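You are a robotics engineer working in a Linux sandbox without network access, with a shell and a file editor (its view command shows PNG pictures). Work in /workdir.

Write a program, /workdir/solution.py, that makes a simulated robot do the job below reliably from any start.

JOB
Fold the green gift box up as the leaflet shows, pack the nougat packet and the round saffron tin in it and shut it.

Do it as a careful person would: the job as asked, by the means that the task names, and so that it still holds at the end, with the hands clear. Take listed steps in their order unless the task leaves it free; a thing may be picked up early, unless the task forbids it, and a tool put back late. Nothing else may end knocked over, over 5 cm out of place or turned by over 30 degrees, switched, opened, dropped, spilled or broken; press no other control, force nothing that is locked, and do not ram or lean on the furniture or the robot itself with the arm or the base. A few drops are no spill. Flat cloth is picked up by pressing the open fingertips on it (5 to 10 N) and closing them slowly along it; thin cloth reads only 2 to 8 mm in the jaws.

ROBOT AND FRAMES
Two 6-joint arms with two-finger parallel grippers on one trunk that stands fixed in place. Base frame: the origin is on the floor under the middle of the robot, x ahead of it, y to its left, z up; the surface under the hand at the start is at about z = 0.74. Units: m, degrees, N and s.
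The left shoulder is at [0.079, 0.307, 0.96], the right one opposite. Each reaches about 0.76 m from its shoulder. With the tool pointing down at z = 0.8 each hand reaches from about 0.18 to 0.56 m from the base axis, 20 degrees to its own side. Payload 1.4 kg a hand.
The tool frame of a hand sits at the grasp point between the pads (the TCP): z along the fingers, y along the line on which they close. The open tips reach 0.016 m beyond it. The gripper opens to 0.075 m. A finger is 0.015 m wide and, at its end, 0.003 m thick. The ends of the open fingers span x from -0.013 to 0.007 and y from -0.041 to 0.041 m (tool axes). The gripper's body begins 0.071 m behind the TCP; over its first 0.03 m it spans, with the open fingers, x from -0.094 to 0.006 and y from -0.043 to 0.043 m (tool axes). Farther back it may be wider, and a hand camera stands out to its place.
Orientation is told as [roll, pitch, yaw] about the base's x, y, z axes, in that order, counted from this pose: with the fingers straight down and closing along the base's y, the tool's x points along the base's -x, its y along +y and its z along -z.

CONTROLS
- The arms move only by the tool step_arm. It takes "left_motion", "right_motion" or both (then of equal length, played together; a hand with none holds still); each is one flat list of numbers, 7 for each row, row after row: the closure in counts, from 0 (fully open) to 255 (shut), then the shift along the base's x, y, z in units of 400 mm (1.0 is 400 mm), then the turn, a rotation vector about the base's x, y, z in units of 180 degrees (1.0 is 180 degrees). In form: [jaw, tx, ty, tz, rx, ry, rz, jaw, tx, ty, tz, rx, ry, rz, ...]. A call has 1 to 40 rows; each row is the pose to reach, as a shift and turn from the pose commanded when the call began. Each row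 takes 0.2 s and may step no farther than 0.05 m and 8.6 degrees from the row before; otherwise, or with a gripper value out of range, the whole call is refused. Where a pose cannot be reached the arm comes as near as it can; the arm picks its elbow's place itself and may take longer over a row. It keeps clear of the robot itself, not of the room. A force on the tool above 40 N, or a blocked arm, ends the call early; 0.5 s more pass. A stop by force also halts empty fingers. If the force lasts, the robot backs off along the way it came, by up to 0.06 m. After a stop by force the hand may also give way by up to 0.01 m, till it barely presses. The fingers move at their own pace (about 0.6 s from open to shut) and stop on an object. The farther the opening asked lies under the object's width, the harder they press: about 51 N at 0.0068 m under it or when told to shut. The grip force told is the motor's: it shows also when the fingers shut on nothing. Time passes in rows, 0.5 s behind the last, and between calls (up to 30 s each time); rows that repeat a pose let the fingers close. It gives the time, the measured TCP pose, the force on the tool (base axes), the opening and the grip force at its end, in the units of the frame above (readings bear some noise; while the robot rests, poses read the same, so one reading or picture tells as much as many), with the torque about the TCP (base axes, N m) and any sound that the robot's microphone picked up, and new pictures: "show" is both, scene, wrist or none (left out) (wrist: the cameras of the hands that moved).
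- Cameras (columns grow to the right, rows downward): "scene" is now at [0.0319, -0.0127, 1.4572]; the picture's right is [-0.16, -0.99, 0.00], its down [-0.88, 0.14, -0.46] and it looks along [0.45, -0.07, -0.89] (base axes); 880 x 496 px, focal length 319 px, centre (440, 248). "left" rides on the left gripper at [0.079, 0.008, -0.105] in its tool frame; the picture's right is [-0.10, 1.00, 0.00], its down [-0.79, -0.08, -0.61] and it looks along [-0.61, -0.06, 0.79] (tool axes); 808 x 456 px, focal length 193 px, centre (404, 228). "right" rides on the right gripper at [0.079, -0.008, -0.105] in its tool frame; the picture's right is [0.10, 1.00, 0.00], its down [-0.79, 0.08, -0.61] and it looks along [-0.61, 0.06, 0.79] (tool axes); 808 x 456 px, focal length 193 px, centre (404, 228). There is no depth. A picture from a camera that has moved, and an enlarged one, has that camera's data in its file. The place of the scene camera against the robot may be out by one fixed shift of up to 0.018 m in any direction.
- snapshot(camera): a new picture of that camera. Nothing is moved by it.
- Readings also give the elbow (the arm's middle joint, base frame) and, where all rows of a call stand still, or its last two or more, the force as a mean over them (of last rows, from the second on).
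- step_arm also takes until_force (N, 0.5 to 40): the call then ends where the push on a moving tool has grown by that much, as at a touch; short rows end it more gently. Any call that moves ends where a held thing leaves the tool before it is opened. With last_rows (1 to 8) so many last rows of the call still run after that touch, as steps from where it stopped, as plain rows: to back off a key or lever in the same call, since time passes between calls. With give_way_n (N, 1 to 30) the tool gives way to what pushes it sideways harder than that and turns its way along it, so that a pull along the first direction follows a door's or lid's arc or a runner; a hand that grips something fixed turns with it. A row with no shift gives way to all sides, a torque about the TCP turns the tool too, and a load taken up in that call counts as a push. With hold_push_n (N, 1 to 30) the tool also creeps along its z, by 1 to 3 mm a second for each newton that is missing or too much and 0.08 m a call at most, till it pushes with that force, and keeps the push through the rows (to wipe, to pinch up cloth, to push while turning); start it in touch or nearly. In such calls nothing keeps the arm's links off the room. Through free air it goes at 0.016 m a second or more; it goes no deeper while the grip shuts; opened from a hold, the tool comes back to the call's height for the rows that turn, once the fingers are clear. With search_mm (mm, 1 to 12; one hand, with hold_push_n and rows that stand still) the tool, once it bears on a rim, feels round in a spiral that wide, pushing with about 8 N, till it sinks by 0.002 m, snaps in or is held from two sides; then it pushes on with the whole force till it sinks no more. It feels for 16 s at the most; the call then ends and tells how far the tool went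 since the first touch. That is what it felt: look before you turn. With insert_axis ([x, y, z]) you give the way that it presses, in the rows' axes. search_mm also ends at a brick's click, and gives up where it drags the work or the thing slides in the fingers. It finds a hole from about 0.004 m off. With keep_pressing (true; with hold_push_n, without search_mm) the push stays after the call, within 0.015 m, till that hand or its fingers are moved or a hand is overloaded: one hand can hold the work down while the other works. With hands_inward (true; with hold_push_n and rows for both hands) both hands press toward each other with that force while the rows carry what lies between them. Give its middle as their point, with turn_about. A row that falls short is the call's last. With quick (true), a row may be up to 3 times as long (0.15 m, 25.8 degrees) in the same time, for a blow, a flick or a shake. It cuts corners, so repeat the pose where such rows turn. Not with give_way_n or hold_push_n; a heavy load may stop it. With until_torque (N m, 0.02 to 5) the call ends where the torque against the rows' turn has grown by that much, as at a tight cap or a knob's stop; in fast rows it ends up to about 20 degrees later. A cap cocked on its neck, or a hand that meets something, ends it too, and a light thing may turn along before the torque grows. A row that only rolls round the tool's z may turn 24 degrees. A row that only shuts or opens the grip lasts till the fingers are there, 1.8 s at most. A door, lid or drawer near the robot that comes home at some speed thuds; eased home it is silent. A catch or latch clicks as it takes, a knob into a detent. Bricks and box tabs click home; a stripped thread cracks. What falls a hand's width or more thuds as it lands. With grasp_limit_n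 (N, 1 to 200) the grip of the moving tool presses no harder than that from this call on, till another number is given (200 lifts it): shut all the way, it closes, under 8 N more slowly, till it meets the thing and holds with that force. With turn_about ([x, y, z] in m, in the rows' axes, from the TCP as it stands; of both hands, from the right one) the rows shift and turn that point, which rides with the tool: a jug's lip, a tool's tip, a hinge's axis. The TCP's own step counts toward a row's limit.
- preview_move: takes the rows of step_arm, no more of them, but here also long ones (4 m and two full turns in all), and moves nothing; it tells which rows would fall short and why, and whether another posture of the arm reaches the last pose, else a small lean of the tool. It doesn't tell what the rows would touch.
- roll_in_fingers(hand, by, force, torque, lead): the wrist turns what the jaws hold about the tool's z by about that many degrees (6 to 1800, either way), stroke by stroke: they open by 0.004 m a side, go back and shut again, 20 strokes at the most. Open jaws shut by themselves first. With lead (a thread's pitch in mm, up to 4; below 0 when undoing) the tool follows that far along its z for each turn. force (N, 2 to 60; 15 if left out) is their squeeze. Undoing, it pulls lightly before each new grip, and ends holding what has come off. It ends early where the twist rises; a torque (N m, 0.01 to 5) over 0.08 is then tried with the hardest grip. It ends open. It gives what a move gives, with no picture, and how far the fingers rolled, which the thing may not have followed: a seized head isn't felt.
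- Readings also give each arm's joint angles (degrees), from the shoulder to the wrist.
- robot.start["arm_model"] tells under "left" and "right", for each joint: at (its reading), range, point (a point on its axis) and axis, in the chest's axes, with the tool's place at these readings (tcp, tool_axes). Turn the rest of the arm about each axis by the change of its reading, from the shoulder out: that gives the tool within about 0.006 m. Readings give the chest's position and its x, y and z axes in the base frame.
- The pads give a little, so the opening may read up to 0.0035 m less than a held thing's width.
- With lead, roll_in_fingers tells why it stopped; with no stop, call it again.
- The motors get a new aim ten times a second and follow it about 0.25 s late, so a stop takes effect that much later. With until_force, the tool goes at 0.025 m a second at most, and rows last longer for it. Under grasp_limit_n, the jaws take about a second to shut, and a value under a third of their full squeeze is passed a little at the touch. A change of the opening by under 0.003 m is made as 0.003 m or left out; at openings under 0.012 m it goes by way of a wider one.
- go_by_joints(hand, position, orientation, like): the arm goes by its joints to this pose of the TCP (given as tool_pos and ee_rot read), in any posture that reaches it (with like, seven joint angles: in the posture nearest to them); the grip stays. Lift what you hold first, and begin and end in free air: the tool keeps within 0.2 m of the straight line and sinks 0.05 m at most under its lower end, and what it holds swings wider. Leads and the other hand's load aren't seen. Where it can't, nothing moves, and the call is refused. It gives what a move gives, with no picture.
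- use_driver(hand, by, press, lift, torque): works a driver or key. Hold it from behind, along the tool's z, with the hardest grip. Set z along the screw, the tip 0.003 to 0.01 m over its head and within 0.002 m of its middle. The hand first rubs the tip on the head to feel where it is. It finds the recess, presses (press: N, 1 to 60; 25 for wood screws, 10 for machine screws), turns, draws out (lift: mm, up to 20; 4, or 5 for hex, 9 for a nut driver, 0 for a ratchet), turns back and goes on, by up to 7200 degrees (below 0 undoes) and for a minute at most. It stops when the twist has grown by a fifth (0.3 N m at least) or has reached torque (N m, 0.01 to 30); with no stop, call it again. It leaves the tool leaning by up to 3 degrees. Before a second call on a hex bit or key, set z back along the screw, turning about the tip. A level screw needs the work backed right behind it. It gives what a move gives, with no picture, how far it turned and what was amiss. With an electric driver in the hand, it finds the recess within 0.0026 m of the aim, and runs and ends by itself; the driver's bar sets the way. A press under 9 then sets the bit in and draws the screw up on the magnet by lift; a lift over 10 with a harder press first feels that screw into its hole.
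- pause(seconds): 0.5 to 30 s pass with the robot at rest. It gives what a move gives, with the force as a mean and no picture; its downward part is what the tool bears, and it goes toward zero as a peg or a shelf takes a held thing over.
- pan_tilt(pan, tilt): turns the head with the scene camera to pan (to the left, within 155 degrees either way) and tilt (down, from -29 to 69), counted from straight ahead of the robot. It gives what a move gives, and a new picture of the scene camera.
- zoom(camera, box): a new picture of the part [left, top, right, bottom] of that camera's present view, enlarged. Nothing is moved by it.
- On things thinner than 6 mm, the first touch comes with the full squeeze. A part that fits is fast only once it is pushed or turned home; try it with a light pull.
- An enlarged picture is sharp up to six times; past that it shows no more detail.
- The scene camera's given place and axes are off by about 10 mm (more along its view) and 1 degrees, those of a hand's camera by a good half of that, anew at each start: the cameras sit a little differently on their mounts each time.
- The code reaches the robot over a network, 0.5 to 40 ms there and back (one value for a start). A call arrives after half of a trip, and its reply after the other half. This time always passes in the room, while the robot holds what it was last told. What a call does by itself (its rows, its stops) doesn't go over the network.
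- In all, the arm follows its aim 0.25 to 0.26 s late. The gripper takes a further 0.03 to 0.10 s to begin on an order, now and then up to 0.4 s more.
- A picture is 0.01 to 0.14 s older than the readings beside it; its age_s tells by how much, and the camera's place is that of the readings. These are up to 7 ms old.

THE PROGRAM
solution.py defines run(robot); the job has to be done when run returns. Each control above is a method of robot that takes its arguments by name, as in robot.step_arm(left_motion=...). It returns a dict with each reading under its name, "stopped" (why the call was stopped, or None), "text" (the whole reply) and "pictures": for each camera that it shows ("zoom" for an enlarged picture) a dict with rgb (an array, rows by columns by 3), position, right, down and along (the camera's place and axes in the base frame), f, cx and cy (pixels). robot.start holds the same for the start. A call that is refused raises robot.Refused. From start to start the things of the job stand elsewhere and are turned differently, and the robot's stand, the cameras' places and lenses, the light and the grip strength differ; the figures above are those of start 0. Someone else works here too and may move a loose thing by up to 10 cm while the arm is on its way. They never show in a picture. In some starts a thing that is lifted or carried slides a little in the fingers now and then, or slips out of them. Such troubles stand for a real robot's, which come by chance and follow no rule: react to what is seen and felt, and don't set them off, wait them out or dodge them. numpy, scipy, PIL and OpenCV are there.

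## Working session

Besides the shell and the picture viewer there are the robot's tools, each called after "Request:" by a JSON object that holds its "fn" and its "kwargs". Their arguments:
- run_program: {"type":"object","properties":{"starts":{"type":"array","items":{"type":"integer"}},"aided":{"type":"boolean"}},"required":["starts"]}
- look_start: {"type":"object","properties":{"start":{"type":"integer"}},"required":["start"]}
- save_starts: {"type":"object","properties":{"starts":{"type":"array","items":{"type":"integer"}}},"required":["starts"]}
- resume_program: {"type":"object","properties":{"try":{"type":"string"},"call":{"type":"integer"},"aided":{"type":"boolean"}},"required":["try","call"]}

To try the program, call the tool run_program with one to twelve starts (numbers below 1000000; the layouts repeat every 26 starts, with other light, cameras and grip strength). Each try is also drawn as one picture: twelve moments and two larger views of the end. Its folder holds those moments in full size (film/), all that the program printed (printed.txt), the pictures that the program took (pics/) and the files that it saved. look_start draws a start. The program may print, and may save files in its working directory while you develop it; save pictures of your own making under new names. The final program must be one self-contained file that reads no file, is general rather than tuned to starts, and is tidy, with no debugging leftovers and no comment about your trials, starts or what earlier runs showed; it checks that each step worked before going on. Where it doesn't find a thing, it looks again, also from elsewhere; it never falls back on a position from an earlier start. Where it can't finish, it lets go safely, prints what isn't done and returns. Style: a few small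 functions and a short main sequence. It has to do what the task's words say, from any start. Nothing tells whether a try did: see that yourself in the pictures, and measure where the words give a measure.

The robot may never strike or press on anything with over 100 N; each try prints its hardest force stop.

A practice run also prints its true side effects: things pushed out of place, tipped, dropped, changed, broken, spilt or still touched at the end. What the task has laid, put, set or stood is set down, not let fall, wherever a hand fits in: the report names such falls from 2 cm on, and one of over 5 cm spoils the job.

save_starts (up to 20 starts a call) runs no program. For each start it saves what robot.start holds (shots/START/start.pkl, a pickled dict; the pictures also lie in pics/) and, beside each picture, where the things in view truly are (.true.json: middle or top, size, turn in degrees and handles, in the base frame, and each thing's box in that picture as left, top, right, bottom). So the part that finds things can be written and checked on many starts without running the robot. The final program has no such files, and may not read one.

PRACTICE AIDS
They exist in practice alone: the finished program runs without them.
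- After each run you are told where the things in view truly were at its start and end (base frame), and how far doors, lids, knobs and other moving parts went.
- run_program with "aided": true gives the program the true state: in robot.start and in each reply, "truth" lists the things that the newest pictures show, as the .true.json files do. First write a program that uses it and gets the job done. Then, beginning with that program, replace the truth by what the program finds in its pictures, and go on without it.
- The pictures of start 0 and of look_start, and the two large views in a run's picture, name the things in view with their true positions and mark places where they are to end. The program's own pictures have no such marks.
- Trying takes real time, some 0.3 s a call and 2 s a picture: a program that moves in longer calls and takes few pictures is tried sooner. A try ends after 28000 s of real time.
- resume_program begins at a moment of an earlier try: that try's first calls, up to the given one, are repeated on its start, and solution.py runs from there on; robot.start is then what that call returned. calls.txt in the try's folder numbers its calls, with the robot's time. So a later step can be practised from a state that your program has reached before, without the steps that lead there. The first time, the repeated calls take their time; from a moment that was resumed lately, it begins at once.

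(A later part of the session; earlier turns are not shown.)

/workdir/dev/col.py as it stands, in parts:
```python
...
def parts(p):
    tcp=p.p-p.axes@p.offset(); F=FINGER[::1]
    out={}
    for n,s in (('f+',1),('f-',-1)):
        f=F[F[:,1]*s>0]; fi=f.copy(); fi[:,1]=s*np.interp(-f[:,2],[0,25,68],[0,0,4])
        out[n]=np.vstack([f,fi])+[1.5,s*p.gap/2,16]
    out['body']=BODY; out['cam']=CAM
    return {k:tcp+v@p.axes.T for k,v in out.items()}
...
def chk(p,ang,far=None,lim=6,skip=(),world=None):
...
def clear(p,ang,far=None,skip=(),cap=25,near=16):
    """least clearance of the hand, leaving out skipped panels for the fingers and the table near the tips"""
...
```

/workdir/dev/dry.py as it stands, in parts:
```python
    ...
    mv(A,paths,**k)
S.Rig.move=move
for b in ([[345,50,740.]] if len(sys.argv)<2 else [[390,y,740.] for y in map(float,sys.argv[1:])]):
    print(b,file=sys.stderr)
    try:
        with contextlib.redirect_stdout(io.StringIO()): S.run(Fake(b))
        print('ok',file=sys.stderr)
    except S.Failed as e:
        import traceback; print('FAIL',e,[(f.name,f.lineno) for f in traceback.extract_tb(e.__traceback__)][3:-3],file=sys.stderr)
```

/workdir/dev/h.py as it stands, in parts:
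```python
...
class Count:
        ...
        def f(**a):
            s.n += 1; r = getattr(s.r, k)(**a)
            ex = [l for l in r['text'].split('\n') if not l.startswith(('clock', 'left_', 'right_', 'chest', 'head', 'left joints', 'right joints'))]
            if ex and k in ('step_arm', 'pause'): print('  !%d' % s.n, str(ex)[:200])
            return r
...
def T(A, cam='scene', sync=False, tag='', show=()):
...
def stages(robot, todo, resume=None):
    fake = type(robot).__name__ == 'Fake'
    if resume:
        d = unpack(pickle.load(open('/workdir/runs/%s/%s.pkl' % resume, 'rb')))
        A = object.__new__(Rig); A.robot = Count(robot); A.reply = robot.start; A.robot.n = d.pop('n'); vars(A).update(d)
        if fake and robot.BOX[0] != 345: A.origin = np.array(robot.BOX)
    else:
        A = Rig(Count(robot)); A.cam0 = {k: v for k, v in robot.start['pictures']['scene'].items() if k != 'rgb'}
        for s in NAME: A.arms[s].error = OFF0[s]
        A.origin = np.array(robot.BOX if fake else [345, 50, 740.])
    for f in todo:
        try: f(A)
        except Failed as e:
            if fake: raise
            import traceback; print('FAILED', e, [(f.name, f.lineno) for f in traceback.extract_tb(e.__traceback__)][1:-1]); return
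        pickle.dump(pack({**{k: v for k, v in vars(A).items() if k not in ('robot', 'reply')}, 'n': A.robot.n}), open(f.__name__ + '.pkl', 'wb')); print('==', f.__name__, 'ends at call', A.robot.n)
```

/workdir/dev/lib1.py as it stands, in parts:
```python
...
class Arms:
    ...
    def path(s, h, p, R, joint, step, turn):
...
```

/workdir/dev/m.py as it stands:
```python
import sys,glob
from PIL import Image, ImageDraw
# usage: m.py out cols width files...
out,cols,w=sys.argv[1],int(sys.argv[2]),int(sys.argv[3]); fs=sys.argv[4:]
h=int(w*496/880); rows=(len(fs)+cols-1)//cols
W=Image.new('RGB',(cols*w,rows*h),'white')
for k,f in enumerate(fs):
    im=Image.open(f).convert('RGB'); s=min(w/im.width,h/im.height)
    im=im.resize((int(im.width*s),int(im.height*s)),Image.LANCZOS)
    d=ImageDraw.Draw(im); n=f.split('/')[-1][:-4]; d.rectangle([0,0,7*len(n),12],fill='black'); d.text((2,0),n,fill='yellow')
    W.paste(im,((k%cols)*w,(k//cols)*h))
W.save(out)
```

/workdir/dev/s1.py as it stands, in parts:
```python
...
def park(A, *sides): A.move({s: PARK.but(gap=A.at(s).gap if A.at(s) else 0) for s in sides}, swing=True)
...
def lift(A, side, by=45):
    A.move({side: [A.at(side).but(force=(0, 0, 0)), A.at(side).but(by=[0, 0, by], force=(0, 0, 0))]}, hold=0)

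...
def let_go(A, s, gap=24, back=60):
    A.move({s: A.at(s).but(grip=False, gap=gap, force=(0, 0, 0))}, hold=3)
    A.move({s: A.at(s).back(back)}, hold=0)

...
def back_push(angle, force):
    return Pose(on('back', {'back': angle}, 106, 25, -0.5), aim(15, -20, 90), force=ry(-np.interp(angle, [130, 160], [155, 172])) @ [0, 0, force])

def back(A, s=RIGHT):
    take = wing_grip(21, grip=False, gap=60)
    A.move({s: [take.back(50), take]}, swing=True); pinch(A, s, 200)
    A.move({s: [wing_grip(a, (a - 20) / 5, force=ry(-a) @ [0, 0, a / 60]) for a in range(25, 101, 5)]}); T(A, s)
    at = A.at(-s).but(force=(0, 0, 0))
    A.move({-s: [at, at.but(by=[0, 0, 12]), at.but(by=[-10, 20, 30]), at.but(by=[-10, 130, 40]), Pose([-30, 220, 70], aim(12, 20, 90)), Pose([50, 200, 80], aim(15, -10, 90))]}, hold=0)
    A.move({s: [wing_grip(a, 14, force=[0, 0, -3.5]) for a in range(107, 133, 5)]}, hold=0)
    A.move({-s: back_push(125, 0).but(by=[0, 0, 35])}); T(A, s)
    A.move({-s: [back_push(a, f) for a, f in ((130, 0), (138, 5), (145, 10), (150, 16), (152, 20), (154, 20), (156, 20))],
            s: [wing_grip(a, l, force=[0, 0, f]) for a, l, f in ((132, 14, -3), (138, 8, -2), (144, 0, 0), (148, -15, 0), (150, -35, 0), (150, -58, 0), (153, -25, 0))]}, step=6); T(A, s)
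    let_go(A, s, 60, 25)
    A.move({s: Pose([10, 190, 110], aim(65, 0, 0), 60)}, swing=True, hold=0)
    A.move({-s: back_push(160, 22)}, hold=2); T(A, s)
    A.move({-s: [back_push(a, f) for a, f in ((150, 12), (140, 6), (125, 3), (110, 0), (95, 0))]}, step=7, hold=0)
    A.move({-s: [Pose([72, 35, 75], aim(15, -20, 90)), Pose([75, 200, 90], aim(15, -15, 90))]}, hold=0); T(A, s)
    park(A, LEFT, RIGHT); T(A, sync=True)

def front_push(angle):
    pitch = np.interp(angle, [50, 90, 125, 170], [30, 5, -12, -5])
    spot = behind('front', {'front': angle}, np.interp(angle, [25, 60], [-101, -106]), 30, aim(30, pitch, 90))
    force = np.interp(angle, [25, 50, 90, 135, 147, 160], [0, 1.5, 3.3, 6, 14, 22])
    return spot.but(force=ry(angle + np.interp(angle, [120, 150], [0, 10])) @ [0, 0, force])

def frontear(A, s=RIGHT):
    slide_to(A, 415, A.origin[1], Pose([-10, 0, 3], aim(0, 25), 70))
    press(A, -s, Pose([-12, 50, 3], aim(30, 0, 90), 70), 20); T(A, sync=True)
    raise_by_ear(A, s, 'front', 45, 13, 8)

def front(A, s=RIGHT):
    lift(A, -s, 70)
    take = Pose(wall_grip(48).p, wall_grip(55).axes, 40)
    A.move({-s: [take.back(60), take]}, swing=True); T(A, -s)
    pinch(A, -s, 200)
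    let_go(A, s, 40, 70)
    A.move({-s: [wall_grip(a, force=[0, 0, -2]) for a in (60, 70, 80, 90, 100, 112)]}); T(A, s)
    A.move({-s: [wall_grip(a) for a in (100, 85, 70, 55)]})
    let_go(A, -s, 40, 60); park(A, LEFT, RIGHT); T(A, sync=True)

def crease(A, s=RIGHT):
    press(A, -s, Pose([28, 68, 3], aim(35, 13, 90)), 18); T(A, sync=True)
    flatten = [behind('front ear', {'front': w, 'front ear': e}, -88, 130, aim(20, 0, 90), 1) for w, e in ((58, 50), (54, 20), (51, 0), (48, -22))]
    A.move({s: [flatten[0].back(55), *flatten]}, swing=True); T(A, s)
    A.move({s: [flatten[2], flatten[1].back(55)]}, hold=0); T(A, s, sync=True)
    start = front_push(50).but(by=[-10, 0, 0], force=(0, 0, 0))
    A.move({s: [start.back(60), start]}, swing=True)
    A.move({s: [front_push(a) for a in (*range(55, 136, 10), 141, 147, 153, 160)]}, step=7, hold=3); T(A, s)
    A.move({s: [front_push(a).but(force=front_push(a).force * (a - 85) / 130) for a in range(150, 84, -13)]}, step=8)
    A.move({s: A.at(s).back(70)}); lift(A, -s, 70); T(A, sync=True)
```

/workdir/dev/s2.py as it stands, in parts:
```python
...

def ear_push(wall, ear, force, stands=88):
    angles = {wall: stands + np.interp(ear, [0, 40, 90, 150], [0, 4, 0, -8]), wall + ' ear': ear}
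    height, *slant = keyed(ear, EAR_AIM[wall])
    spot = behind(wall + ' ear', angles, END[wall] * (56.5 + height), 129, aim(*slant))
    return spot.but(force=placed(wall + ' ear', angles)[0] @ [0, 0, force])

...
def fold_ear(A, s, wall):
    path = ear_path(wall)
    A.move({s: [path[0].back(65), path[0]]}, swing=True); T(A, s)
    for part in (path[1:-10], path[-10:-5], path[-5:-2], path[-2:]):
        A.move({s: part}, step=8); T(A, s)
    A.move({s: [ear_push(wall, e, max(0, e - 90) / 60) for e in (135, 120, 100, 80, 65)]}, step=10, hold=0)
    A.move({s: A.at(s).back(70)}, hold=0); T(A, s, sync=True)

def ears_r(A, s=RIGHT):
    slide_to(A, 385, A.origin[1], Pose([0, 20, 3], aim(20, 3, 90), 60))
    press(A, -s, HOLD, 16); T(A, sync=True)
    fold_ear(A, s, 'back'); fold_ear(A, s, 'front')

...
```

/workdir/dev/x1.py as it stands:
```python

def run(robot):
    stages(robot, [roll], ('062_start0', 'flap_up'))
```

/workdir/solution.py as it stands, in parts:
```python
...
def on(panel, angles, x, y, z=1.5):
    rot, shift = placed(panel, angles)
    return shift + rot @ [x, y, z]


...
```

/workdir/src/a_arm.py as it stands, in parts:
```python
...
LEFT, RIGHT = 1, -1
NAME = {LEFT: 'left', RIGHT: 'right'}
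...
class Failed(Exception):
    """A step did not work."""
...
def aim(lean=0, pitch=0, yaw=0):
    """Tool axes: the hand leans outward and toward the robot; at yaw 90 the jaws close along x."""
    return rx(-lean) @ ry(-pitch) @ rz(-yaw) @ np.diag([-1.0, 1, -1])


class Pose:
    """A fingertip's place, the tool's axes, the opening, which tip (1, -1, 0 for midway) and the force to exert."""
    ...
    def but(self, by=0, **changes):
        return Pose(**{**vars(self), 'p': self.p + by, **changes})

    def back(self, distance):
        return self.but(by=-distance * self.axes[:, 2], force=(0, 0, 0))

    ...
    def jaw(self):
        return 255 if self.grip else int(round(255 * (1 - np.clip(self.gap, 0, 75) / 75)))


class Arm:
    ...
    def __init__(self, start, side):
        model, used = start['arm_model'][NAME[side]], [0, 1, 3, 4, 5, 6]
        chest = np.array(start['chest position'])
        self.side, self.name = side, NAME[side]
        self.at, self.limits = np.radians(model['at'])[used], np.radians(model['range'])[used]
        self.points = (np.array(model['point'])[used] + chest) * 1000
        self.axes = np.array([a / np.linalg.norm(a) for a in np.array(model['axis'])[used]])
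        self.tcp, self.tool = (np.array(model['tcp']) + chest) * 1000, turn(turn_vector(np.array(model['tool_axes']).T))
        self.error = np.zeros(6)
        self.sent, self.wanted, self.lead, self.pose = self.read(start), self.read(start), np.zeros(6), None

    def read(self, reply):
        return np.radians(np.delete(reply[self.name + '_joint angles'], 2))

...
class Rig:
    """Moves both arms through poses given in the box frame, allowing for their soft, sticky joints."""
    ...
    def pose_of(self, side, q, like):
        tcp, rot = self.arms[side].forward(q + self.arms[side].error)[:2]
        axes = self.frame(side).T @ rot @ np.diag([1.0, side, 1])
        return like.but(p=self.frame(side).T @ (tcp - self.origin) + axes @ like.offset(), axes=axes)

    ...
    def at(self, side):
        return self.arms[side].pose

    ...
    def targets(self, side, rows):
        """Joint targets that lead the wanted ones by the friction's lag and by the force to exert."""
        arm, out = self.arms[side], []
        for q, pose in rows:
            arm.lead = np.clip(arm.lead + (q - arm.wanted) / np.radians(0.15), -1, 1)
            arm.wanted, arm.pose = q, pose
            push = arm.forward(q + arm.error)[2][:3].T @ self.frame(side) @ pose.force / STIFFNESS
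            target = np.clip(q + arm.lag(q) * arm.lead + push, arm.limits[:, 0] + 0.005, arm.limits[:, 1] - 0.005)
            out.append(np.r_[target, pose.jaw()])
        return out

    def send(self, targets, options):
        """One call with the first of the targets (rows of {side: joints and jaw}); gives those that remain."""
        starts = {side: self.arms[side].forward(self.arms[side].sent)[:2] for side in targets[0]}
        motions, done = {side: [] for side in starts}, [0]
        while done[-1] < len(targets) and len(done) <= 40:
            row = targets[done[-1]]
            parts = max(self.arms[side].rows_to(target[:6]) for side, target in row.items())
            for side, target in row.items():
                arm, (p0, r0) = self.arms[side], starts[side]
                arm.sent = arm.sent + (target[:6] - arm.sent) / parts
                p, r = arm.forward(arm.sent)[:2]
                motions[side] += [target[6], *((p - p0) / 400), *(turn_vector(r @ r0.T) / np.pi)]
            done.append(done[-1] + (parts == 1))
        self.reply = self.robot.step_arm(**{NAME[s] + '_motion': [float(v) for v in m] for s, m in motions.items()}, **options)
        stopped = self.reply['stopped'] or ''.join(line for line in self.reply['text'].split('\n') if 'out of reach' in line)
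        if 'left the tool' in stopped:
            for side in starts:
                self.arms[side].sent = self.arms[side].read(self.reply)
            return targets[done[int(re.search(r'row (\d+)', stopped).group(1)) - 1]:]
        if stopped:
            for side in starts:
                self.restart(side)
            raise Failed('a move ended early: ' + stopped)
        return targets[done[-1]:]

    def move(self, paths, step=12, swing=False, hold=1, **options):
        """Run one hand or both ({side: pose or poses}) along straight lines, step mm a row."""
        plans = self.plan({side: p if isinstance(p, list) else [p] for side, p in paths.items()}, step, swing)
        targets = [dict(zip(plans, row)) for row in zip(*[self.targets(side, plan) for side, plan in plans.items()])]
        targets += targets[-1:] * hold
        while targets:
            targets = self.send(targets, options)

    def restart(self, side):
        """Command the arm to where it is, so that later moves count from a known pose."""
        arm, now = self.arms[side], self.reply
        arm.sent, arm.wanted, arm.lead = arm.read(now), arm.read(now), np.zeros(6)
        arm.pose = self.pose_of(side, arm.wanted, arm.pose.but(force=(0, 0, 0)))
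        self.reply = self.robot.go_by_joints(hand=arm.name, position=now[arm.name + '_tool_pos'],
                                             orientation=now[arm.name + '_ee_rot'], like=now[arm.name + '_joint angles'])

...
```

Request:
{"fn": "resume_program", "kwargs": {"try": "062_start0", "call": 187, "aided": true}}

```text
start 0: the program ran to its end; ended at 409 s after 21 calls; force stops 0; side effects: none; picture: runs/063_start0/film.png
truly, at the start (base frame, m): green gift box middle [0.345, 0.05, 0.741], turned -90.0 degrees; nougat packet middle [0.385, -0.315, 0.756], turned -75.0 degrees; green gift box inside top [0.349, 0.05, 0.743], turned -90.0 degrees; round saffron tin middle [0.296, -0.338, 0.756], turned -75.0 degrees; sweets board middle [0.339, -0.327, 0.744], turned -75.0 degrees; green gift box left inner wall middle [0.345, 0.238, 0.741], turned to 0.0 degrees (shut 90.0, open 0.0); green gift box left wall top middle [0.345, 0.206, 0.741], turned to 0.0 degrees (shut 90.0, open 0.0); green gift box right inner wall middle [0.345, -0.138, 0.741], turned to 0.0 degrees (shut 90.0, open 0.0); green gift box left outer wall middle [0.345, 0.173, 0.741], turned to -0.0 degrees (shut 90.0, open 0.0); green gift box right wall top middle [0.345, -0.106, 0.741], turned to 0.0 degrees (shut 90.0, open 0.0); green gift box left front ear middle [0.26, 0.165, 0.741], turned to -0.0 degrees (shut 90.0, open 0.0); green gift box right outer wall middle [0.345, -0.073, 0.741], turned to -0.0 degrees (shut 90.0, open 0.0); green gift box left back ear middle [0.43, 0.165, 0.741], turned to 0.0 degrees (shut 90.0, open 0.0); green gift box right back ear middle [0.43, -0.065, 0.741], turned to 0.0 degrees (shut 90.0, open 0.0);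 green gift box right front ear middle [0.26, -0.065, 0.741], turned to -0.0 degrees (shut 90.0, open 0.0); green gift box right lid wing middle [0.516, -0.054, 0.741], turned to 0.0 degrees (shut 90.0, open 0.0)
truly, at the end (base frame, m): green gift box middle [0.372, 0.122, 0.741], turned -88.0 degrees; nougat packet middle [0.385, -0.315, 0.756], turned -75.0 degrees; green gift box inside top [0.376, 0.123, 0.743], turned -88.0 degrees; green gift box right inner wall middle [0.375, 0.029, 0.808], turned to 68.9 degrees (shut 90.0, open 0.0); green gift box left outer wall middle [0.368, 0.245, 0.742], turned to 0.6 degrees (shut 90.0, open 0.0); green gift box right wall top middle [0.376, 0.001, 0.797], turned to 33.6 degrees (shut 90.0, open 0.0); green gift box right front ear middle [0.341, 0.029, 0.772], turned to 84.6 degrees (shut 90.0, open 0.0); green gift box left wall top middle [0.367, 0.278, 0.742], turned to 0.5 degrees (shut 90.0, open 0.0); green gift box left back ear middle [0.44, 0.237, 0.768], turned to -28.5 degrees (shut 90.0, open 0.0); green gift box right outer wall middle [0.376, 0.015, 0.767], turned to 60.8 degrees (shut 90.0, open 0.0); green gift box left front ear middle [0.295, 0.23, 0.768], turned to -35.6 degrees (shut 90.0, open 0.0); green gift box right back ear middle [0.41, 0.031, 0.772], turned to 84.2 degrees (shut 90.0, open 0.0); green gift box front wall middle [0.313, 0.12, 0.771], turned to 84.8 degrees (shut 90.0, open 0.0); green gift box back wall middle [0.432, 0.124, 0.771], turned to 84.1 degrees (shut 90.0, open 0.0); green gift box left inner wall middle [0.366, 0.311, 0.743], turned to -0.0 degrees (shut 90.0, open 0.0); green gift box right lid wing middle [0.464, 0.022, 0.85], turned to -3.1 degrees (shut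 90.0, open 0.0)
truly, parts that move: green gift box left inner wall turns from 90 (shut) to 0 (open) degrees: 0 at the start, 0 to 0 on the way, -0 at the end; green gift box left wall top turns from 90 (shut) to 0 (open) degrees: 0 at the start, 0 to 0.5 on the way, 0.5 at the end; green gift box right inner wall turns from 90 (shut) to 0 (open) degrees: 0 at the start, 0 to 122.2 on the way, 68.9 at the end; green gift box left outer wall turns from 90 (shut) to 0 (open) degrees: -0 at the start, -0 to 0.6 on the way, 0.6 at the end; green gift box right wall top turns from 90 (shut) to 0 (open) degrees: 0 at the start, 0 to 64.4 on the way, 33.6 at the end; green gift box left front ear turns from 90 (shut) to 0 (open) degrees: -0 at the start, -35.6 to -0 on the way, -35.6 at the end; green gift box right outer wall turns from 90 (shut) to 0 (open) degrees: -0 at the start, -0 to 92.9 on the way, 60.8 at the end; green gift box left back ear turns from 90 (shut) to 0 (open) degrees: 0 at the start, -29.3 to 0 on the way, -28.5 at the end
T189  BW=78 FW=80 LBE=-29 LFE=-35 RBE=82 RFE=78 ROW=29 box [0. 0. 1.] 0.0 tilt 0 | l[-9.  3.  0.] w60 r[ 1.  0. -1.] w0
T191  BW=78 FW=80 LBE=-29 LFE=-35 RBE=86 RFE=86 RIW=4 RLW=-3 ROW=77 RWT=5 box [0. 0. 1.] 0.0 tilt 0 | l[-9.  2. -0.] w60 r[-0. -3.  2.] w27
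T193  BW=78 FW=80 LBE=-29 LFE=-35 RBE=104 RFE=108 RIW=14 RLW=-3 ROW=93 RWT=35 box [0. 0. 1.] 0.0 tilt 0 | l[-9.  2. -0.] w60 r[ 3. -4.  9.] w55
T195  BW=79 FW=80 LBE=-29 LFE=-35 RBE=104 RFE=108 RIW=13 RLW=-3 ROW=93 RWT=62 box [0. 0. 1.] 0.0 tilt 0 | l[-9.  2. -0.] w60 r[ 4. -6.  8.] w52
T197  BW=79 FW=80 LBE=-29 LFE=-35 RBE=101 RFE=104 RIW=49 RLW=-3 ROW=92 RWT=64 box [0. 0. 1.] 0.0 tilt 0 | l[-9.  2. -0.] w60 r[ 4. -6.  6.] w43
  !198 ['stopped in row 5 (right hand): the held thing left the tool; the commanded pose is now the measured one']
T200  BW=79 FW=80 LBE=-29 LFE=-35 RBE=92 RFE=92 RIW=100 RLW=-3 ROW=90 RWT=56 box [0. 0. 1.] 0.0 tilt 0 | l[-7.  1.  1.] w60 r[ 5. -4.  9.] w23
T202  BW=80 FW=80 LBE=-29 LFE=-35 RBE=90 RFE=90 RIW=121 RLW=-3 ROW=90 RWT=56 box [1. 1. 1.] 0.0 tilt 0 | l[-8.  1.  1.] w60 r[ 8. -1. 10.] w10
T204  BW=81 FW=81 LBE=-29 LFE=-35 RBE=90 RFE=90 RIW=122 RLW=-3 ROW=90 RWT=57 box [1. 1. 1.] 0.0 tilt 0 | l[-8.  1.  1.] w60 r[ 6. -1.  8.] w8
T207  BW=84 FW=85 LBE=-28 LFE=-36 RBE=84 RFE=85 RIW=69 ROW=61 RWT=34 box [ -9. -15.   1.] -4.0 tilt 0 | l[-8.  0.  2.] w60 r[ 1.  2. -2.] w35
T208  BW=84 FW=85 LBE=-28 LFE=-36 RBE=84 RFE=85 RIW=69 ROW=61 RWT=34 box [ -9. -15.   1.] -4.0 tilt 0 | l[-8. -0.  2.] w60 r[ 1.  2. -2.] w35
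== roll ends at call 208
```

```bash
cd /workdir; python3 dev/m.py pics/a.png 2 800 $(ls runs/063_start0/pics/*.png | tail -6)
```

```text
(no output)
```

View /workdir/pics/a.png

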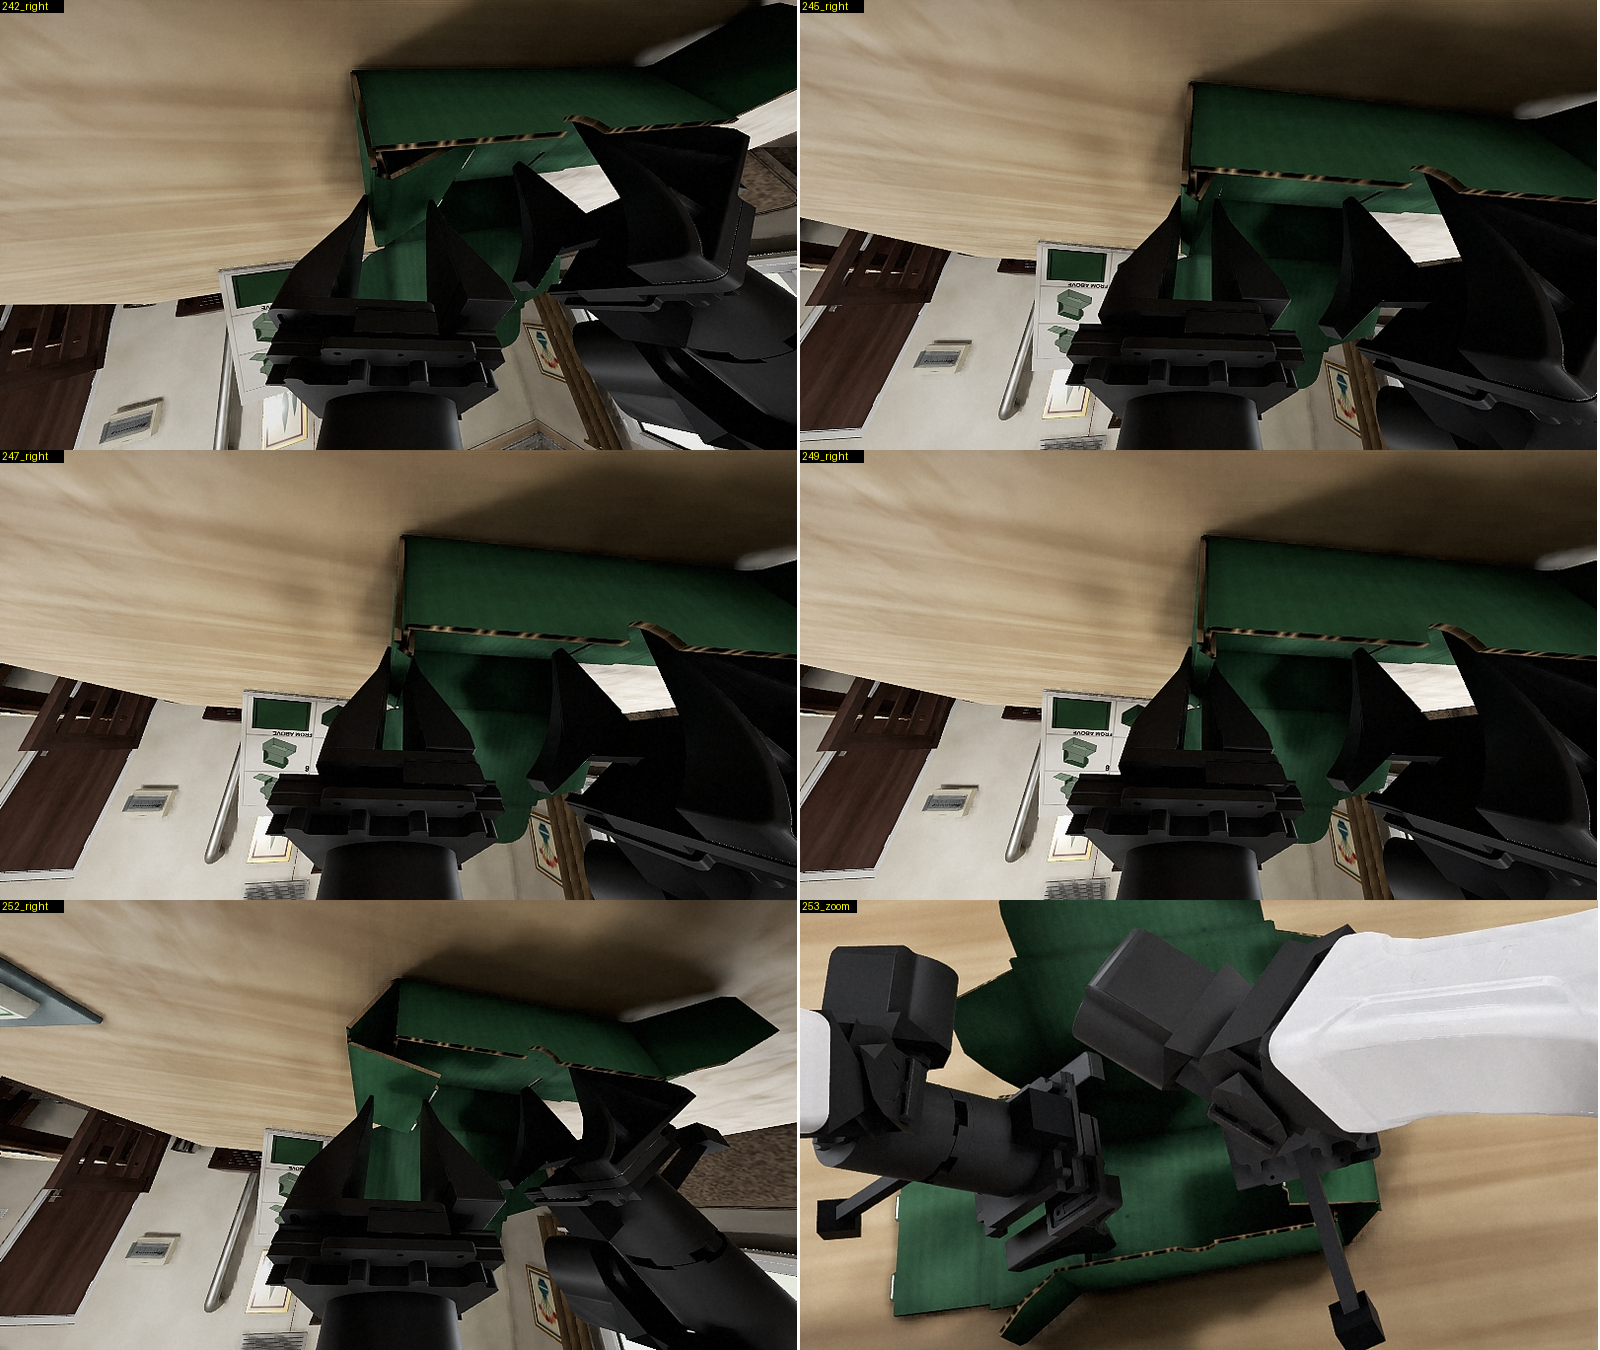

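```bash
cd /workdir; python3 - <<'E'
s=open('src/a_arm.py').read()
s=s.replace('''            out.append(np.r_[target, pose.jaw()])
''','''            arm.target = np.r_[target, pose.jaw()]
            out.append(arm.target)
''')
s=s.replace('''        if 'left the tool' in stopped:
            for side in starts:
                self.arms[side].sent = self.arms[side].read(self.reply)
            return targets[done[int(re.search(r'row (\\d+)', stopped).group(1)) - 1]:]
        if stopped:
            for side in starts:
                self.restart(side)
            raise Failed('a move ended early: ' + stopped)
''','''        if 'left the tool' in stopped:
            for arm in self.arms.values():
                arm.sent = arm.read(self.reply)
            still = {side: arm.target for side, arm in self.arms.items()}
            return [{**still, **row} for row in targets[done[int(re.search(r'row (\\d+)', stopped).group(1)) - 1]:]]
        if stopped:
            for side in NAME:
                self.restart(side)
            raise Failed('a move ended early: ' + stopped)
''')
s=s.replace("np.zeros(6), None\n","np.zeros(6), None\n        self.target = np.r_[self.sent, 0]\n")
open('src/a_arm.py','w').write(s)

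s=open('dev/h.py').read()
s=s.replace("        if fake and robot.BOX[0]","        for a in A.arms.values():\n            if not hasattr(a, 'target'): a.target = np.r_[a.sent, a.pose.jaw()]\n        if fake and robot.BOX[0]")
s+='''CARD = {LEFT: {}, RIGHT: {}}
def card(s=0, **k):
    for side in ([s] if s else NAME): CARD[side].update({n.replace('_', ' '): v for n, v in k.items()})
'''
open('dev/h.py','w').write(s)

s=open('dev/dry.py').read()
s=s.replace("S.Rig.move=move\n",'''S.Rig.move=move
sys.path.insert(0,'/workdir/dev'); import col
pl=S.Rig.plan
def plan(A,paths,step,swing):
    out=pl(A,paths,step,swing)
    if swing and CHK:
        for s,rows in out.items():
            hits={}
            for q,p in rows:
                if p is not paths[s][0]: break
                for h in col.chk(A.pose_of(s,q,p),S.CARD[s],S.CARD[-s],lim=8).split(':')[:-1]:
                    hits[h.lstrip('-0123456789 ')]=1
            if hits: f=sys._getframe(3); print('   swing',S.NAME[s],list(hits),'line',f.f_lineno,f.f_code.co_name,f.f_back.f_code.co_name,f.f_back.f_lineno,file=sys.stderr)
    return out
CHK=os.environ.get('CHK','1')=='1'; S.Rig.plan=plan
''').replace("    print(b,file=sys.stderr)\n","    print(b,file=sys.stderr); [c.clear() for c in S.CARD.values()]\n")
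open('dev/dry.py','w').write(s)

s=open('dev/s1.py').read()
s=s.replace('''    A.move({-s: back_push(160, 22)}, hold=2); T(A, s)
    A.move({-s: [back_push(a, f) for a, f in ((150, 12), (140, 6), (125, 3), (110, 0), (95, 0))]}, step=7, hold=0)
    A.move({-s: [Pose([72, 35, 75], aim(15, -20, 90)), Pose([75, 200, 90], aim(15, -15, 90))]}, hold=0); T(A, s)
''','''    A.move({-s: back_push(160, 24)}, hold=15); T(A, s)
    A.move({-s: [back_push(a, f) for a, f in ((150, 12), (140, 6), (125, 3), (110, 0), (95, 0))] + [Pose([90, 30, 70], aim(15, -20, 90))]}, step=6, hold=0); T(A, s)
    A.move({-s: Pose([85, 200, 90], aim(15, -15, 90))}, hold=0); T(A, s); card(back=95, lid=-18, back_ear=-44)
''')
s=s.replace("np.interp(angle, [25, 60], [-101, -106]), 30","-101, 30").replace("[25, 50, 90, 135, 147, 160], [0, 1.5, 3.3, 6, 14, 22]","[50, 90, 135, 147, 160], [0, 2.5, 6, 15, 26]")
s=s.replace("step=7, hold=3); T(A, s)\n    A.move({s: [front_push(a).but(force=front_push(a).force * (a - 85) / 130) for a in range(150, 84, -13)]}, step=8)\n    A.move({s: A.at(s).back(70)}); lift(A, -s, 70); T(A, sync=True)",
 "step=7, hold=15); T(A, s)\n    A.move({s: [front_push(a).but(force=front_push(a).force * max(0, a - 95) / 120) for a in range(150, 84, -13)] + [front_push(85).but(by=[-12, 0, 0], force=(0, 0, 0))]}, step=6); T(A, s)\n    A.move({s: A.at(s).back(70)}); lift(A, -s, 70); card(front=95, front_ear=-43); park(A, LEFT, RIGHT); T(A, sync=True)")
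s=s.replace("let_go(A, -s, 40, 60); park","let_go(A, -s, 40, 60); card(front=53); card(s, front_ear=24); park")
s=s.replace("for w, e in ((58, 50), (54, 20), (51, 0), (48, -22))]","for w, e in ((58, 50), (54, 20), (51, 0), (49, -14))]").replace("{'front': w, 'front ear': e}, -88, 130","{'front': w, 'front ear': e}, -82, 132")
s=s.replace("    start = front_push(50).but(by=[-10, 0, 0], force=(0, 0, 0))\n    A.move({s: [start.back(60), start]}, swing=True)\n    A.move({s: [front_push(a) for a in (*range(55,","    card(front=45); card(s, front_ear=5)\n    start = front_push(45).but(by=[-14, 0, 0], force=(0, 0, 0))\n    A.move({s: [start.but(by=[-15, 20, 55]), start]}, swing=True)\n    A.move({s: [front_push(a) for a in (*range(45,")
open('dev/s1.py','w').write(s)
s=open('dev/s2.py').read()
s=s.replace('''    A.move({s: [path[0].back(65), path[0]]}, swing=True); T(A, s)''','''    A.move({s: Pose([0, 220, 100], aim(45, 10, 20))}, swing=True, hold=0)
    A.move({s: [path[0].back(65), path[0]]}, swing=True); T(A, s)''').replace("A.move({s: A.at(s).back(70)}, hold=0); T(A, s, sync=True)\n\ndef ears_r","A.move({s: A.at(s).back(70)}, hold=0); T(A, s, sync=True); card(s, **{wall + '_ear': 80})\n\ndef ears_r")
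s=s.replace("stands=88","stands=92").replace("Pose([0, 20, 3], aim(20, 3, 90), 60))","Pose([0, 20, 3], aim(20, 3, 90), 50))")
open('dev/s2.py','w').write(s)
open('dev/x1.py','w').write('''
def run(robot):
    stages(robot, [back, frontear, front, crease, ears_r], ('049_start0', 'backear'))
''')
E
./b.sh src/a_arm.py src/b_card.py dev/h.py dev/s1.py dev/s2.py dev/x1.py; time python3 dev/dry.py
```

```text
[345, 50, 740.0]
   swing right ['table/cam'] line 473 back stages 380
   room -99 line 475 back [('left', array([90., 30., 70.]))]
FAIL the left hand cannot reach [85. 29. 67.] [('back', 475), ('move', 12), ('move', 233)]

real	0m1.395s
user	0m1.286s
sys	0m0.116s
```

```bash
cd /workdir; sed -i 's/Pose(\[90, 30, 70\], aim(15, -20, 90))/Pose([108, 30, 66], aim(20, -6, 90))/; s/Pose(\[85, 200, 90\], aim(15, -15, 90))/Pose([110, 200, 80], aim(15, 0, 90))/; s/Pose(\[10, 190, 110\], aim(65, 0, 0), 60)/Pose([10, 190, 120], aim(65, 0, 0), 60)/' dev/s1.py
./b.sh src/a_arm.py src/b_card.py dev/h.py dev/s1.py dev/s2.py dev/x1.py; time python3 dev/dry.py; sed -n 473p solution.py
```

```text
    A.move({s: Pose([10, 190, 120], aim(65, 0, 0), 60)}, swing=True, hold=0)[345, 50, 740.0]
   swing right ['table/cam'] line 473 back stages 380
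   swing left ['tuck/f-', 'lid/f-', 'lid/f+', 'wing/f+', 'tuck/f+'] line 394 press slide_to 403
   swing left ['lid/f+'] line 394 press frontear 487
   swing left ['tuck/body'] line 394 press slide_to 403
   swing left ['wing/f+'] line 394 press ears_r 544
ok

real	0m3.660s
user	0m3.667s
sys	0m0.104s
```

```bash
cd /workdir; python3 - <<'E'
s=open('dev/dry.py').read()
s=s.replace("hits[h.lstrip('-0123456789 ')]=1","hits[h.lstrip('-0123456789 ')]=A.pose_of(s,q,p).p.round().astype(int).tolist()")
s=s.replace("list(hits),'line'","hits,'from',A.at(s) and A.at(s).p.round(),'line'")
open('dev/dry.py','w').write(s)
E
python3 dev/dry.py
```

```text
[345, 50, 740.0]
   swing right {'table/cam': [-13, 163, 77]} from [-28. 135.  91.] line 473 back stages 380
   swing left {'tuck/f-': [3, 59, 75], 'lid/f-': [3, 59, 75], 'lid/f+': [1, 44, 68], 'wing/f+': [1, 44, 68], 'tuck/f+': [1, 44, 68]} from [-30. 230. 190.] line 394 press slide_to 403
   swing left {'lid/f+': [-17, 38, 56]} from [-1.  0. 73.] line 394 press frontear 487
   swing left {'tuck/body': [11, 88, 88]} from [-30. 230. 190.] line 394 press slide_to 403
   swing left {'wing/f+': [0, 60, 48]} from [-9. 20. 73.] line 394 press ears_r 544
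ok
```

```bash
cd /workdir; cat > /tmp/c.py <<'E'
import sys; sys.path.insert(0,'/workdir/dev')
from col import *
a={'back':95,'lid':-18}
print(on('lid',a,116,0),on('lid',a,226,0),on('tuck',a,280,0))
p=Pose([1,44,68],aim(0,25),70); print(chk(p,a,lim=8)); P=parts(p); print({k:v.max(0) for k,v in P.items()})
E
python3 /tmp/c.py; grep -n "card(" solution.py | cut -c1-150
```

```text
[51.3  0.  60.8] [ 76.1   0.  168. ] [ 88.2   0.  220.6]

{'f+': array([ 57.5, 106.8, 168.8]), 'f-': array([ 57.5,   9. , 168.8]), 'body': array([ 50.8,  91. , 287.9]), 'cam': array([-57.2,  66. , 210. ])}
386:def card(s=0, **k):
476:    A.move({-s: Pose([110, 200, 80], aim(15, 0, 90))}, hold=0); T(A, s); card(back=95, lid=-18, back_ear=-44)
498:    let_go(A, -s, 40, 60); card(front=53); card(s, front_ear=24); park(A, LEFT, RIGHT); T(A, sync=True)
505:    card(front=45); card(s, front_ear=5)
510:    A.move({s: A.at(s).back(70)}); lift(A, -s, 70); card(front=95, front_ear=-43); park(A, LEFT, RIGHT); T(A, sync=True)
540:    A.move({s: A.at(s).back(70)}, hold=0); T(A, s, sync=True); card(s, **{wall + '_ear': 80})
```

```bash
cd /workdir; sed -i "s/hits\[h.lstrip('-0123456789 ')\]=A.pose_of(s,q,p).p.round().astype(int).tolist()/hits[h.lstrip('-0123456789 ')]=(A.pose_of(s,q,p).p.round().astype(int).tolist(),A.pose_of(s,q,p).axes[:,2].round(2).tolist())/" dev/dry.py; python3 dev/dry.py 2>&1 | head -3; sed -n 394,405p solution.py
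```

```text
[345, 50, 740.0]
   swing right {'table/cam': ([-13, 163, 77], [-0.07, -0.96, -0.28])} from [-28. 135.  91.] line 473 back stages 380
   swing left {'tuck/f-': ([3, 59, 75], [0.32, -0.01, -0.95]), 'lid/f-': ([3, 59, 75], [0.32, -0.01, -0.95]), 'lid/f+': ([1, 44, 68], [0.34, -0.0, -0.94]), 'wing/f+': ([1, 44, 68], [0.34, -0.0, -0.94]), 'tuck/f+': ([1, 44, 68], [0.34, -0.0, -0.94])} from [-30. 230. 190.] line 394 press slide_to 403
    A.move({side: [pose.but(by=[0, 0, 45]), pose.but(by=[0, 0, 12]), pose.but(by=[0, 0, -2]), pose.but(force=[0, 0, -force])]}, swing=True)
def lift(A, side, by=45):
    A.move({side: [A.at(side).but(force=(0, 0, 0)), A.at(side).but(by=[0, 0, by], force=(0, 0, 0))]}, hold=0)

def slide_to(A, x, y, pose):
    goal = np.array([x, y, 740])
    for _ in range(3):
        d = rz(-A.yaw) @ (goal - A.origin)
        if np.linalg.norm(d) < 9 and abs(A.yaw) < 4: break
        press(A, LEFT, pose, 5)
        u = d / np.linalg.norm(d)
        A.move({LEFT: [A.at(LEFT).but(force=4 * u + [0, 0, -5]), A.at(LEFT).turned(rz(-1.2 * A.yaw), np.zeros(3)).but(by=1.2 * d + 3 * u, force=4 * u + [0, 0, -5])]}, step=10)
```

```bash
cd /workdir; sed -i "s/Pose(\[-10, 0, 3\], aim(0, 25), 70)/Pose([-15, 0, 3], aim(0, 28), 70)/" dev/s1.py; ./b.sh src/a_arm.py src/b_card.py dev/h.py dev/s1.py dev/s2.py dev/x1.py; CHK=0 python3 dev/dry.py
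```

```text
[345, 50, 740.0]
ok
```

Request:
{"fn": "resume_program", "kwargs": {"try": "049_start0", "call": 40, "aided": true}}

```text
start 0: the program ran to its end; ended at 268 s after 80 calls; force stops 1, the hardest at 49 N; side effects: gift box is still touched; gift box front is still touched; picture: runs/064_start0/film.png
truly, at the start (base frame, m): green gift box middle [0.345, 0.05, 0.741], turned -90.0 degrees; nougat packet middle [0.385, -0.315, 0.756], turned -75.0 degrees; green gift box inside top [0.349, 0.05, 0.743], turned -90.0 degrees; round saffron tin middle [0.296, -0.338, 0.756], turned -75.0 degrees; sweets board middle [0.339, -0.327, 0.744], turned -75.0 degrees; green gift box left inner wall middle [0.345, 0.238, 0.741], turned to 0.0 degrees (shut 90.0, open 0.0); green gift box left wall top middle [0.345, 0.206, 0.741], turned to 0.0 degrees (shut 90.0, open 0.0); green gift box right inner wall middle [0.345, -0.138, 0.741], turned to 0.0 degrees (shut 90.0, open 0.0); green gift box left outer wall middle [0.345, 0.173, 0.741], turned to -0.0 degrees (shut 90.0, open 0.0); green gift box right wall top middle [0.345, -0.106, 0.741], turned to 0.0 degrees (shut 90.0, open 0.0); green gift box left front ear middle [0.26, 0.165, 0.741], turned to -0.0 degrees (shut 90.0, open 0.0); green gift box right outer wall middle [0.345, -0.073, 0.741], turned to -0.0 degrees (shut 90.0, open 0.0); green gift box left back ear middle [0.43, 0.165, 0.741], turned to 0.0 degrees (shut 90.0, open 0.0); green gift box right back ear middle [0.43, -0.065, 0.741], turned to 0.0 degrees (shut 90.0, open 0.0); green gift box right front ear middle [0.26, -0.065, 0.741], turned to -0.0 degrees (shut 90.0, open 0.0); green gift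 box right lid wing middle [0.516, -0.054, 0.741], turned to 0.0 degrees (shut 90.0, open 0.0)
truly, at the end (base frame, m): green gift box middle [0.417, 0.131, 0.741], turned -83.0 degrees; nougat packet middle [0.385, -0.315, 0.756], turned -75.0 degrees; green gift box inside top [0.421, 0.132, 0.743], turned -83.0 degrees; round saffron tin middle [0.296, -0.338, 0.756], turned -75.0 degrees; green gift box front wall middle [0.376, 0.126, 0.766], turned to 121.6 degrees (shut 90.0, open 0.0); green gift box left outer wall middle [0.402, 0.253, 0.742], turned to 0.0 degrees (shut 90.0, open 0.0); green gift box left back ear middle [0.473, 0.251, 0.769], turned to -31.8 degrees (shut 90.0, open 0.0); green gift box right front ear middle [0.39, 0.012, 0.766], turned to -2.3 degrees (shut 90.0, open 0.0); green gift box left front ear middle [0.36, 0.24, 0.766], turned to -2.6 degrees (shut 90.0, open 0.0); green gift box left wall top middle [0.398, 0.286, 0.742], turned to 0.5 degrees (shut 90.0, open 0.0); green gift box back wall middle [0.474, 0.139, 0.771], turned to 87.9 degrees (shut 90.0, open 0.0); green gift box right outer wall middle [0.433, 0.009, 0.742], turned to 0.0 degrees (shut 90.0, open 0.0); green gift box left lid wing middle [0.481, 0.244, 0.853], turned to 0.0 degrees (shut 90.0, open 0.0); green gift box left inner wall middle [0.394, 0.318, 0.742], turned to 0.0 degrees (shut 90.0, open 0.0); green gift box right wall top middle [0.437, -0.023, 0.742], turned to 1.1 degrees (shut 90.0, open 0.0); green gift box lid middle [0.494, 0.141, 0.852], turned to -17.9 degrees (shut 90.0, open 0.0)
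truly, parts that move: green gift box left inner wall turns from 90 (shut) to 0 (open) degrees: 0 at the start, 0 to 0 on the way, 0 at the end; green gift box left wall top turns from 90 (shut) to 0 (open) degrees: 0 at the start, 0 to 0.5 on the way, 0.5 at the end; green gift box right inner wall turns from 90 (shut) to 0 (open) degrees: 0 at the start, 0 to 1.3 on the way, 1.3 at the end; green gift box left outer wall turns from 90 (shut) to 0 (open) degrees: -0 at the start, -0 to 1.3 on the way, 0 at the end; green gift box right wall top turns from 90 (shut) to 0 (open) degrees: 0 at the start, 0 to 2.5 on the way, 1.1 at the end; green gift box left front ear turns from 90 (shut) to 0 (open) degrees: -0 at the start, -2.6 to 1.3 on the way, -2.6 at the end; green gift box right outer wall turns from 90 (shut) to 0 (open) degrees: -0 at the start, -5.1 to 0.5 on the way, 0 at the end; green gift box left back ear turns from 90 (shut) to 0 (open) degrees: 0 at the start, -76.9 to 0 on the way, -31.8 at the end
3.0 tilt 0 | l[-5.  1. -7.] w0 r[ 1. -2. -0.] w60
T57  BW=97 L=-18 LBE=-41 RBE=-41 RLW=-3 box [-9. -2.  1.] 2.0 tilt 0 | l[-4.  0. -2.] w0 r[ 1. -2. -0.] w60
T59  L=-18 LBE=-41 RBE=-41 RLW=-3 box [-9. -1.  1.] 3.0 tilt 0 | l[-1.  1. -4.] w0 r[ 2. -2. -0.] w60
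T61  LBE=-41 RBE=-41 RLW=-3 box [-9. -1.  1.] 3.0 tilt 0 | l[-2. -1.  0.] w0 r[-1.  1.  0.] w60
== back ends at call 61
T65  BW=88 L=-18 LBE=-41 RBE=-41 RLW=-3 box [-18.   0.   1.] 2.0 tilt 0 | l[ 3. -1. -0.] w70 r[-0.  1.  2.] w60
T69  BW=88 L=-18 LBE=-41 RBE=-41 RLW=-3 box [-9. -1.  1.] 2.0 tilt 0 | l[ 1. -1.  1.] w70 r[-1.  1.  2.] w60
T73  BW=88 L=-18 LBE=-41 RBE=-41 RLW=-3 box [-2. -2.  1.] 2.0 tilt 0 | l[ 1. -0.  0.] w70 r[-0.  0.  3.] w60
T76  BW=88 L=-18 LBE=-41 RBE=-41 box [0. 0. 1.] 0.0 tilt 0 | l[-6.  1. -1.] w70 r[0. 0. 4.] w60
T80 up BW=88 LBE=-41 RFE=18 box [0. 0. 1.] 0.0 tilt 0 | l[-6.  1. -1.] w70 r[ 0. -5. -2.] w71
T82  BW=88 LBE=-41 RFE=7 box [0. 1. 1.] 0.0 tilt 0 | l[-6.  1. -1.] w70 r[-4.  0.  0.] w40
T90 up BW=88 LBE=-41 RFE=30 box [0. 0. 1.] 0.0 tilt 0 | l[-6.  2. -1.] w70 r[ 3. -9.  1.] w70
T92  BW=88 LBE=-41 RFE=20 box [0. 0. 1.] 0.0 tilt 0 | l[-7.  2. -1.] w70 r[-5.  2. -3.] w40
T95  BW=88 LBE=-41 RFE=46 box [0. 0. 1.] 0.0 tilt 0 | l[-7.  2. -1.] w70 r[ 2. -1. -0.] w2
T97  BW=88 FW=47 LBE=-41 RBE=-41 RFE=46 box [0. 0. 1.] 0.0 tilt 0 | l[-7.  2. -1.] w70 r[-1.  3. -5.] w2
== frontear ends at call 97
T100  BW=88 FW=44 RBE=-41 RFE=44 RLW=-3 box [-1.  4.  4.] 2.0 tilt 3 | l[-2.  1. -2.] w40 r[0. 0. 1.] w2
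T105  BW=89 FW=105 LBE=-32 RBE=-40 RFE=24 RLW=-3 ROW=-5 RWT=2 box [22. -6.  5.] -1.0 tilt 2 | l[15. -6. -3.] w2 r[-1.  0. -2.] w41
T110  LBE=-32 RBE=-40 RFE=24 RLW=-3 box [-6.  2.  1.] 0.0 tilt 0 | l[-2. -2. -1.] w40 r[1. 1. 0.] w41
== front ends at call 110
T112  BW=88 FW=53 L=-18 LBE=-32 RBE=-40 RLW=-3 box [ 2. -1.  1.] 0.0 tilt 0 | l[-7.  2. -2.] w0 r[1. 2. 0.] w41
T114  BW=88 FW=48 LBE=-32 RFE=-6 box [0. 0. 1.] 0.0 tilt 0 | l[-7.  2. -2.] w0 r[ 4.  2. -0.] w0
T116  BW=88 FW=48 LBE=-32 RFE=4 box [0. 0. 1.] 0.0 tilt 0 | l[-7.  2. -2.] w0 r[ 1. -1. -2.] w0
  !118 ['stops so far: 1, the hardest at 49 N', 'stopped in row 34 (right hand): the force on the tool passed its limit at 49 N (the readings are from after the stop); the commanded pose is now the measured 
FAILED a move ended early: stopped in row 34 (right hand): the force on the tool passed its limit at 49 N (the readings are from after the stop); the commanded pose is now the measured one [('crease', 508), ('move', 237)]
```

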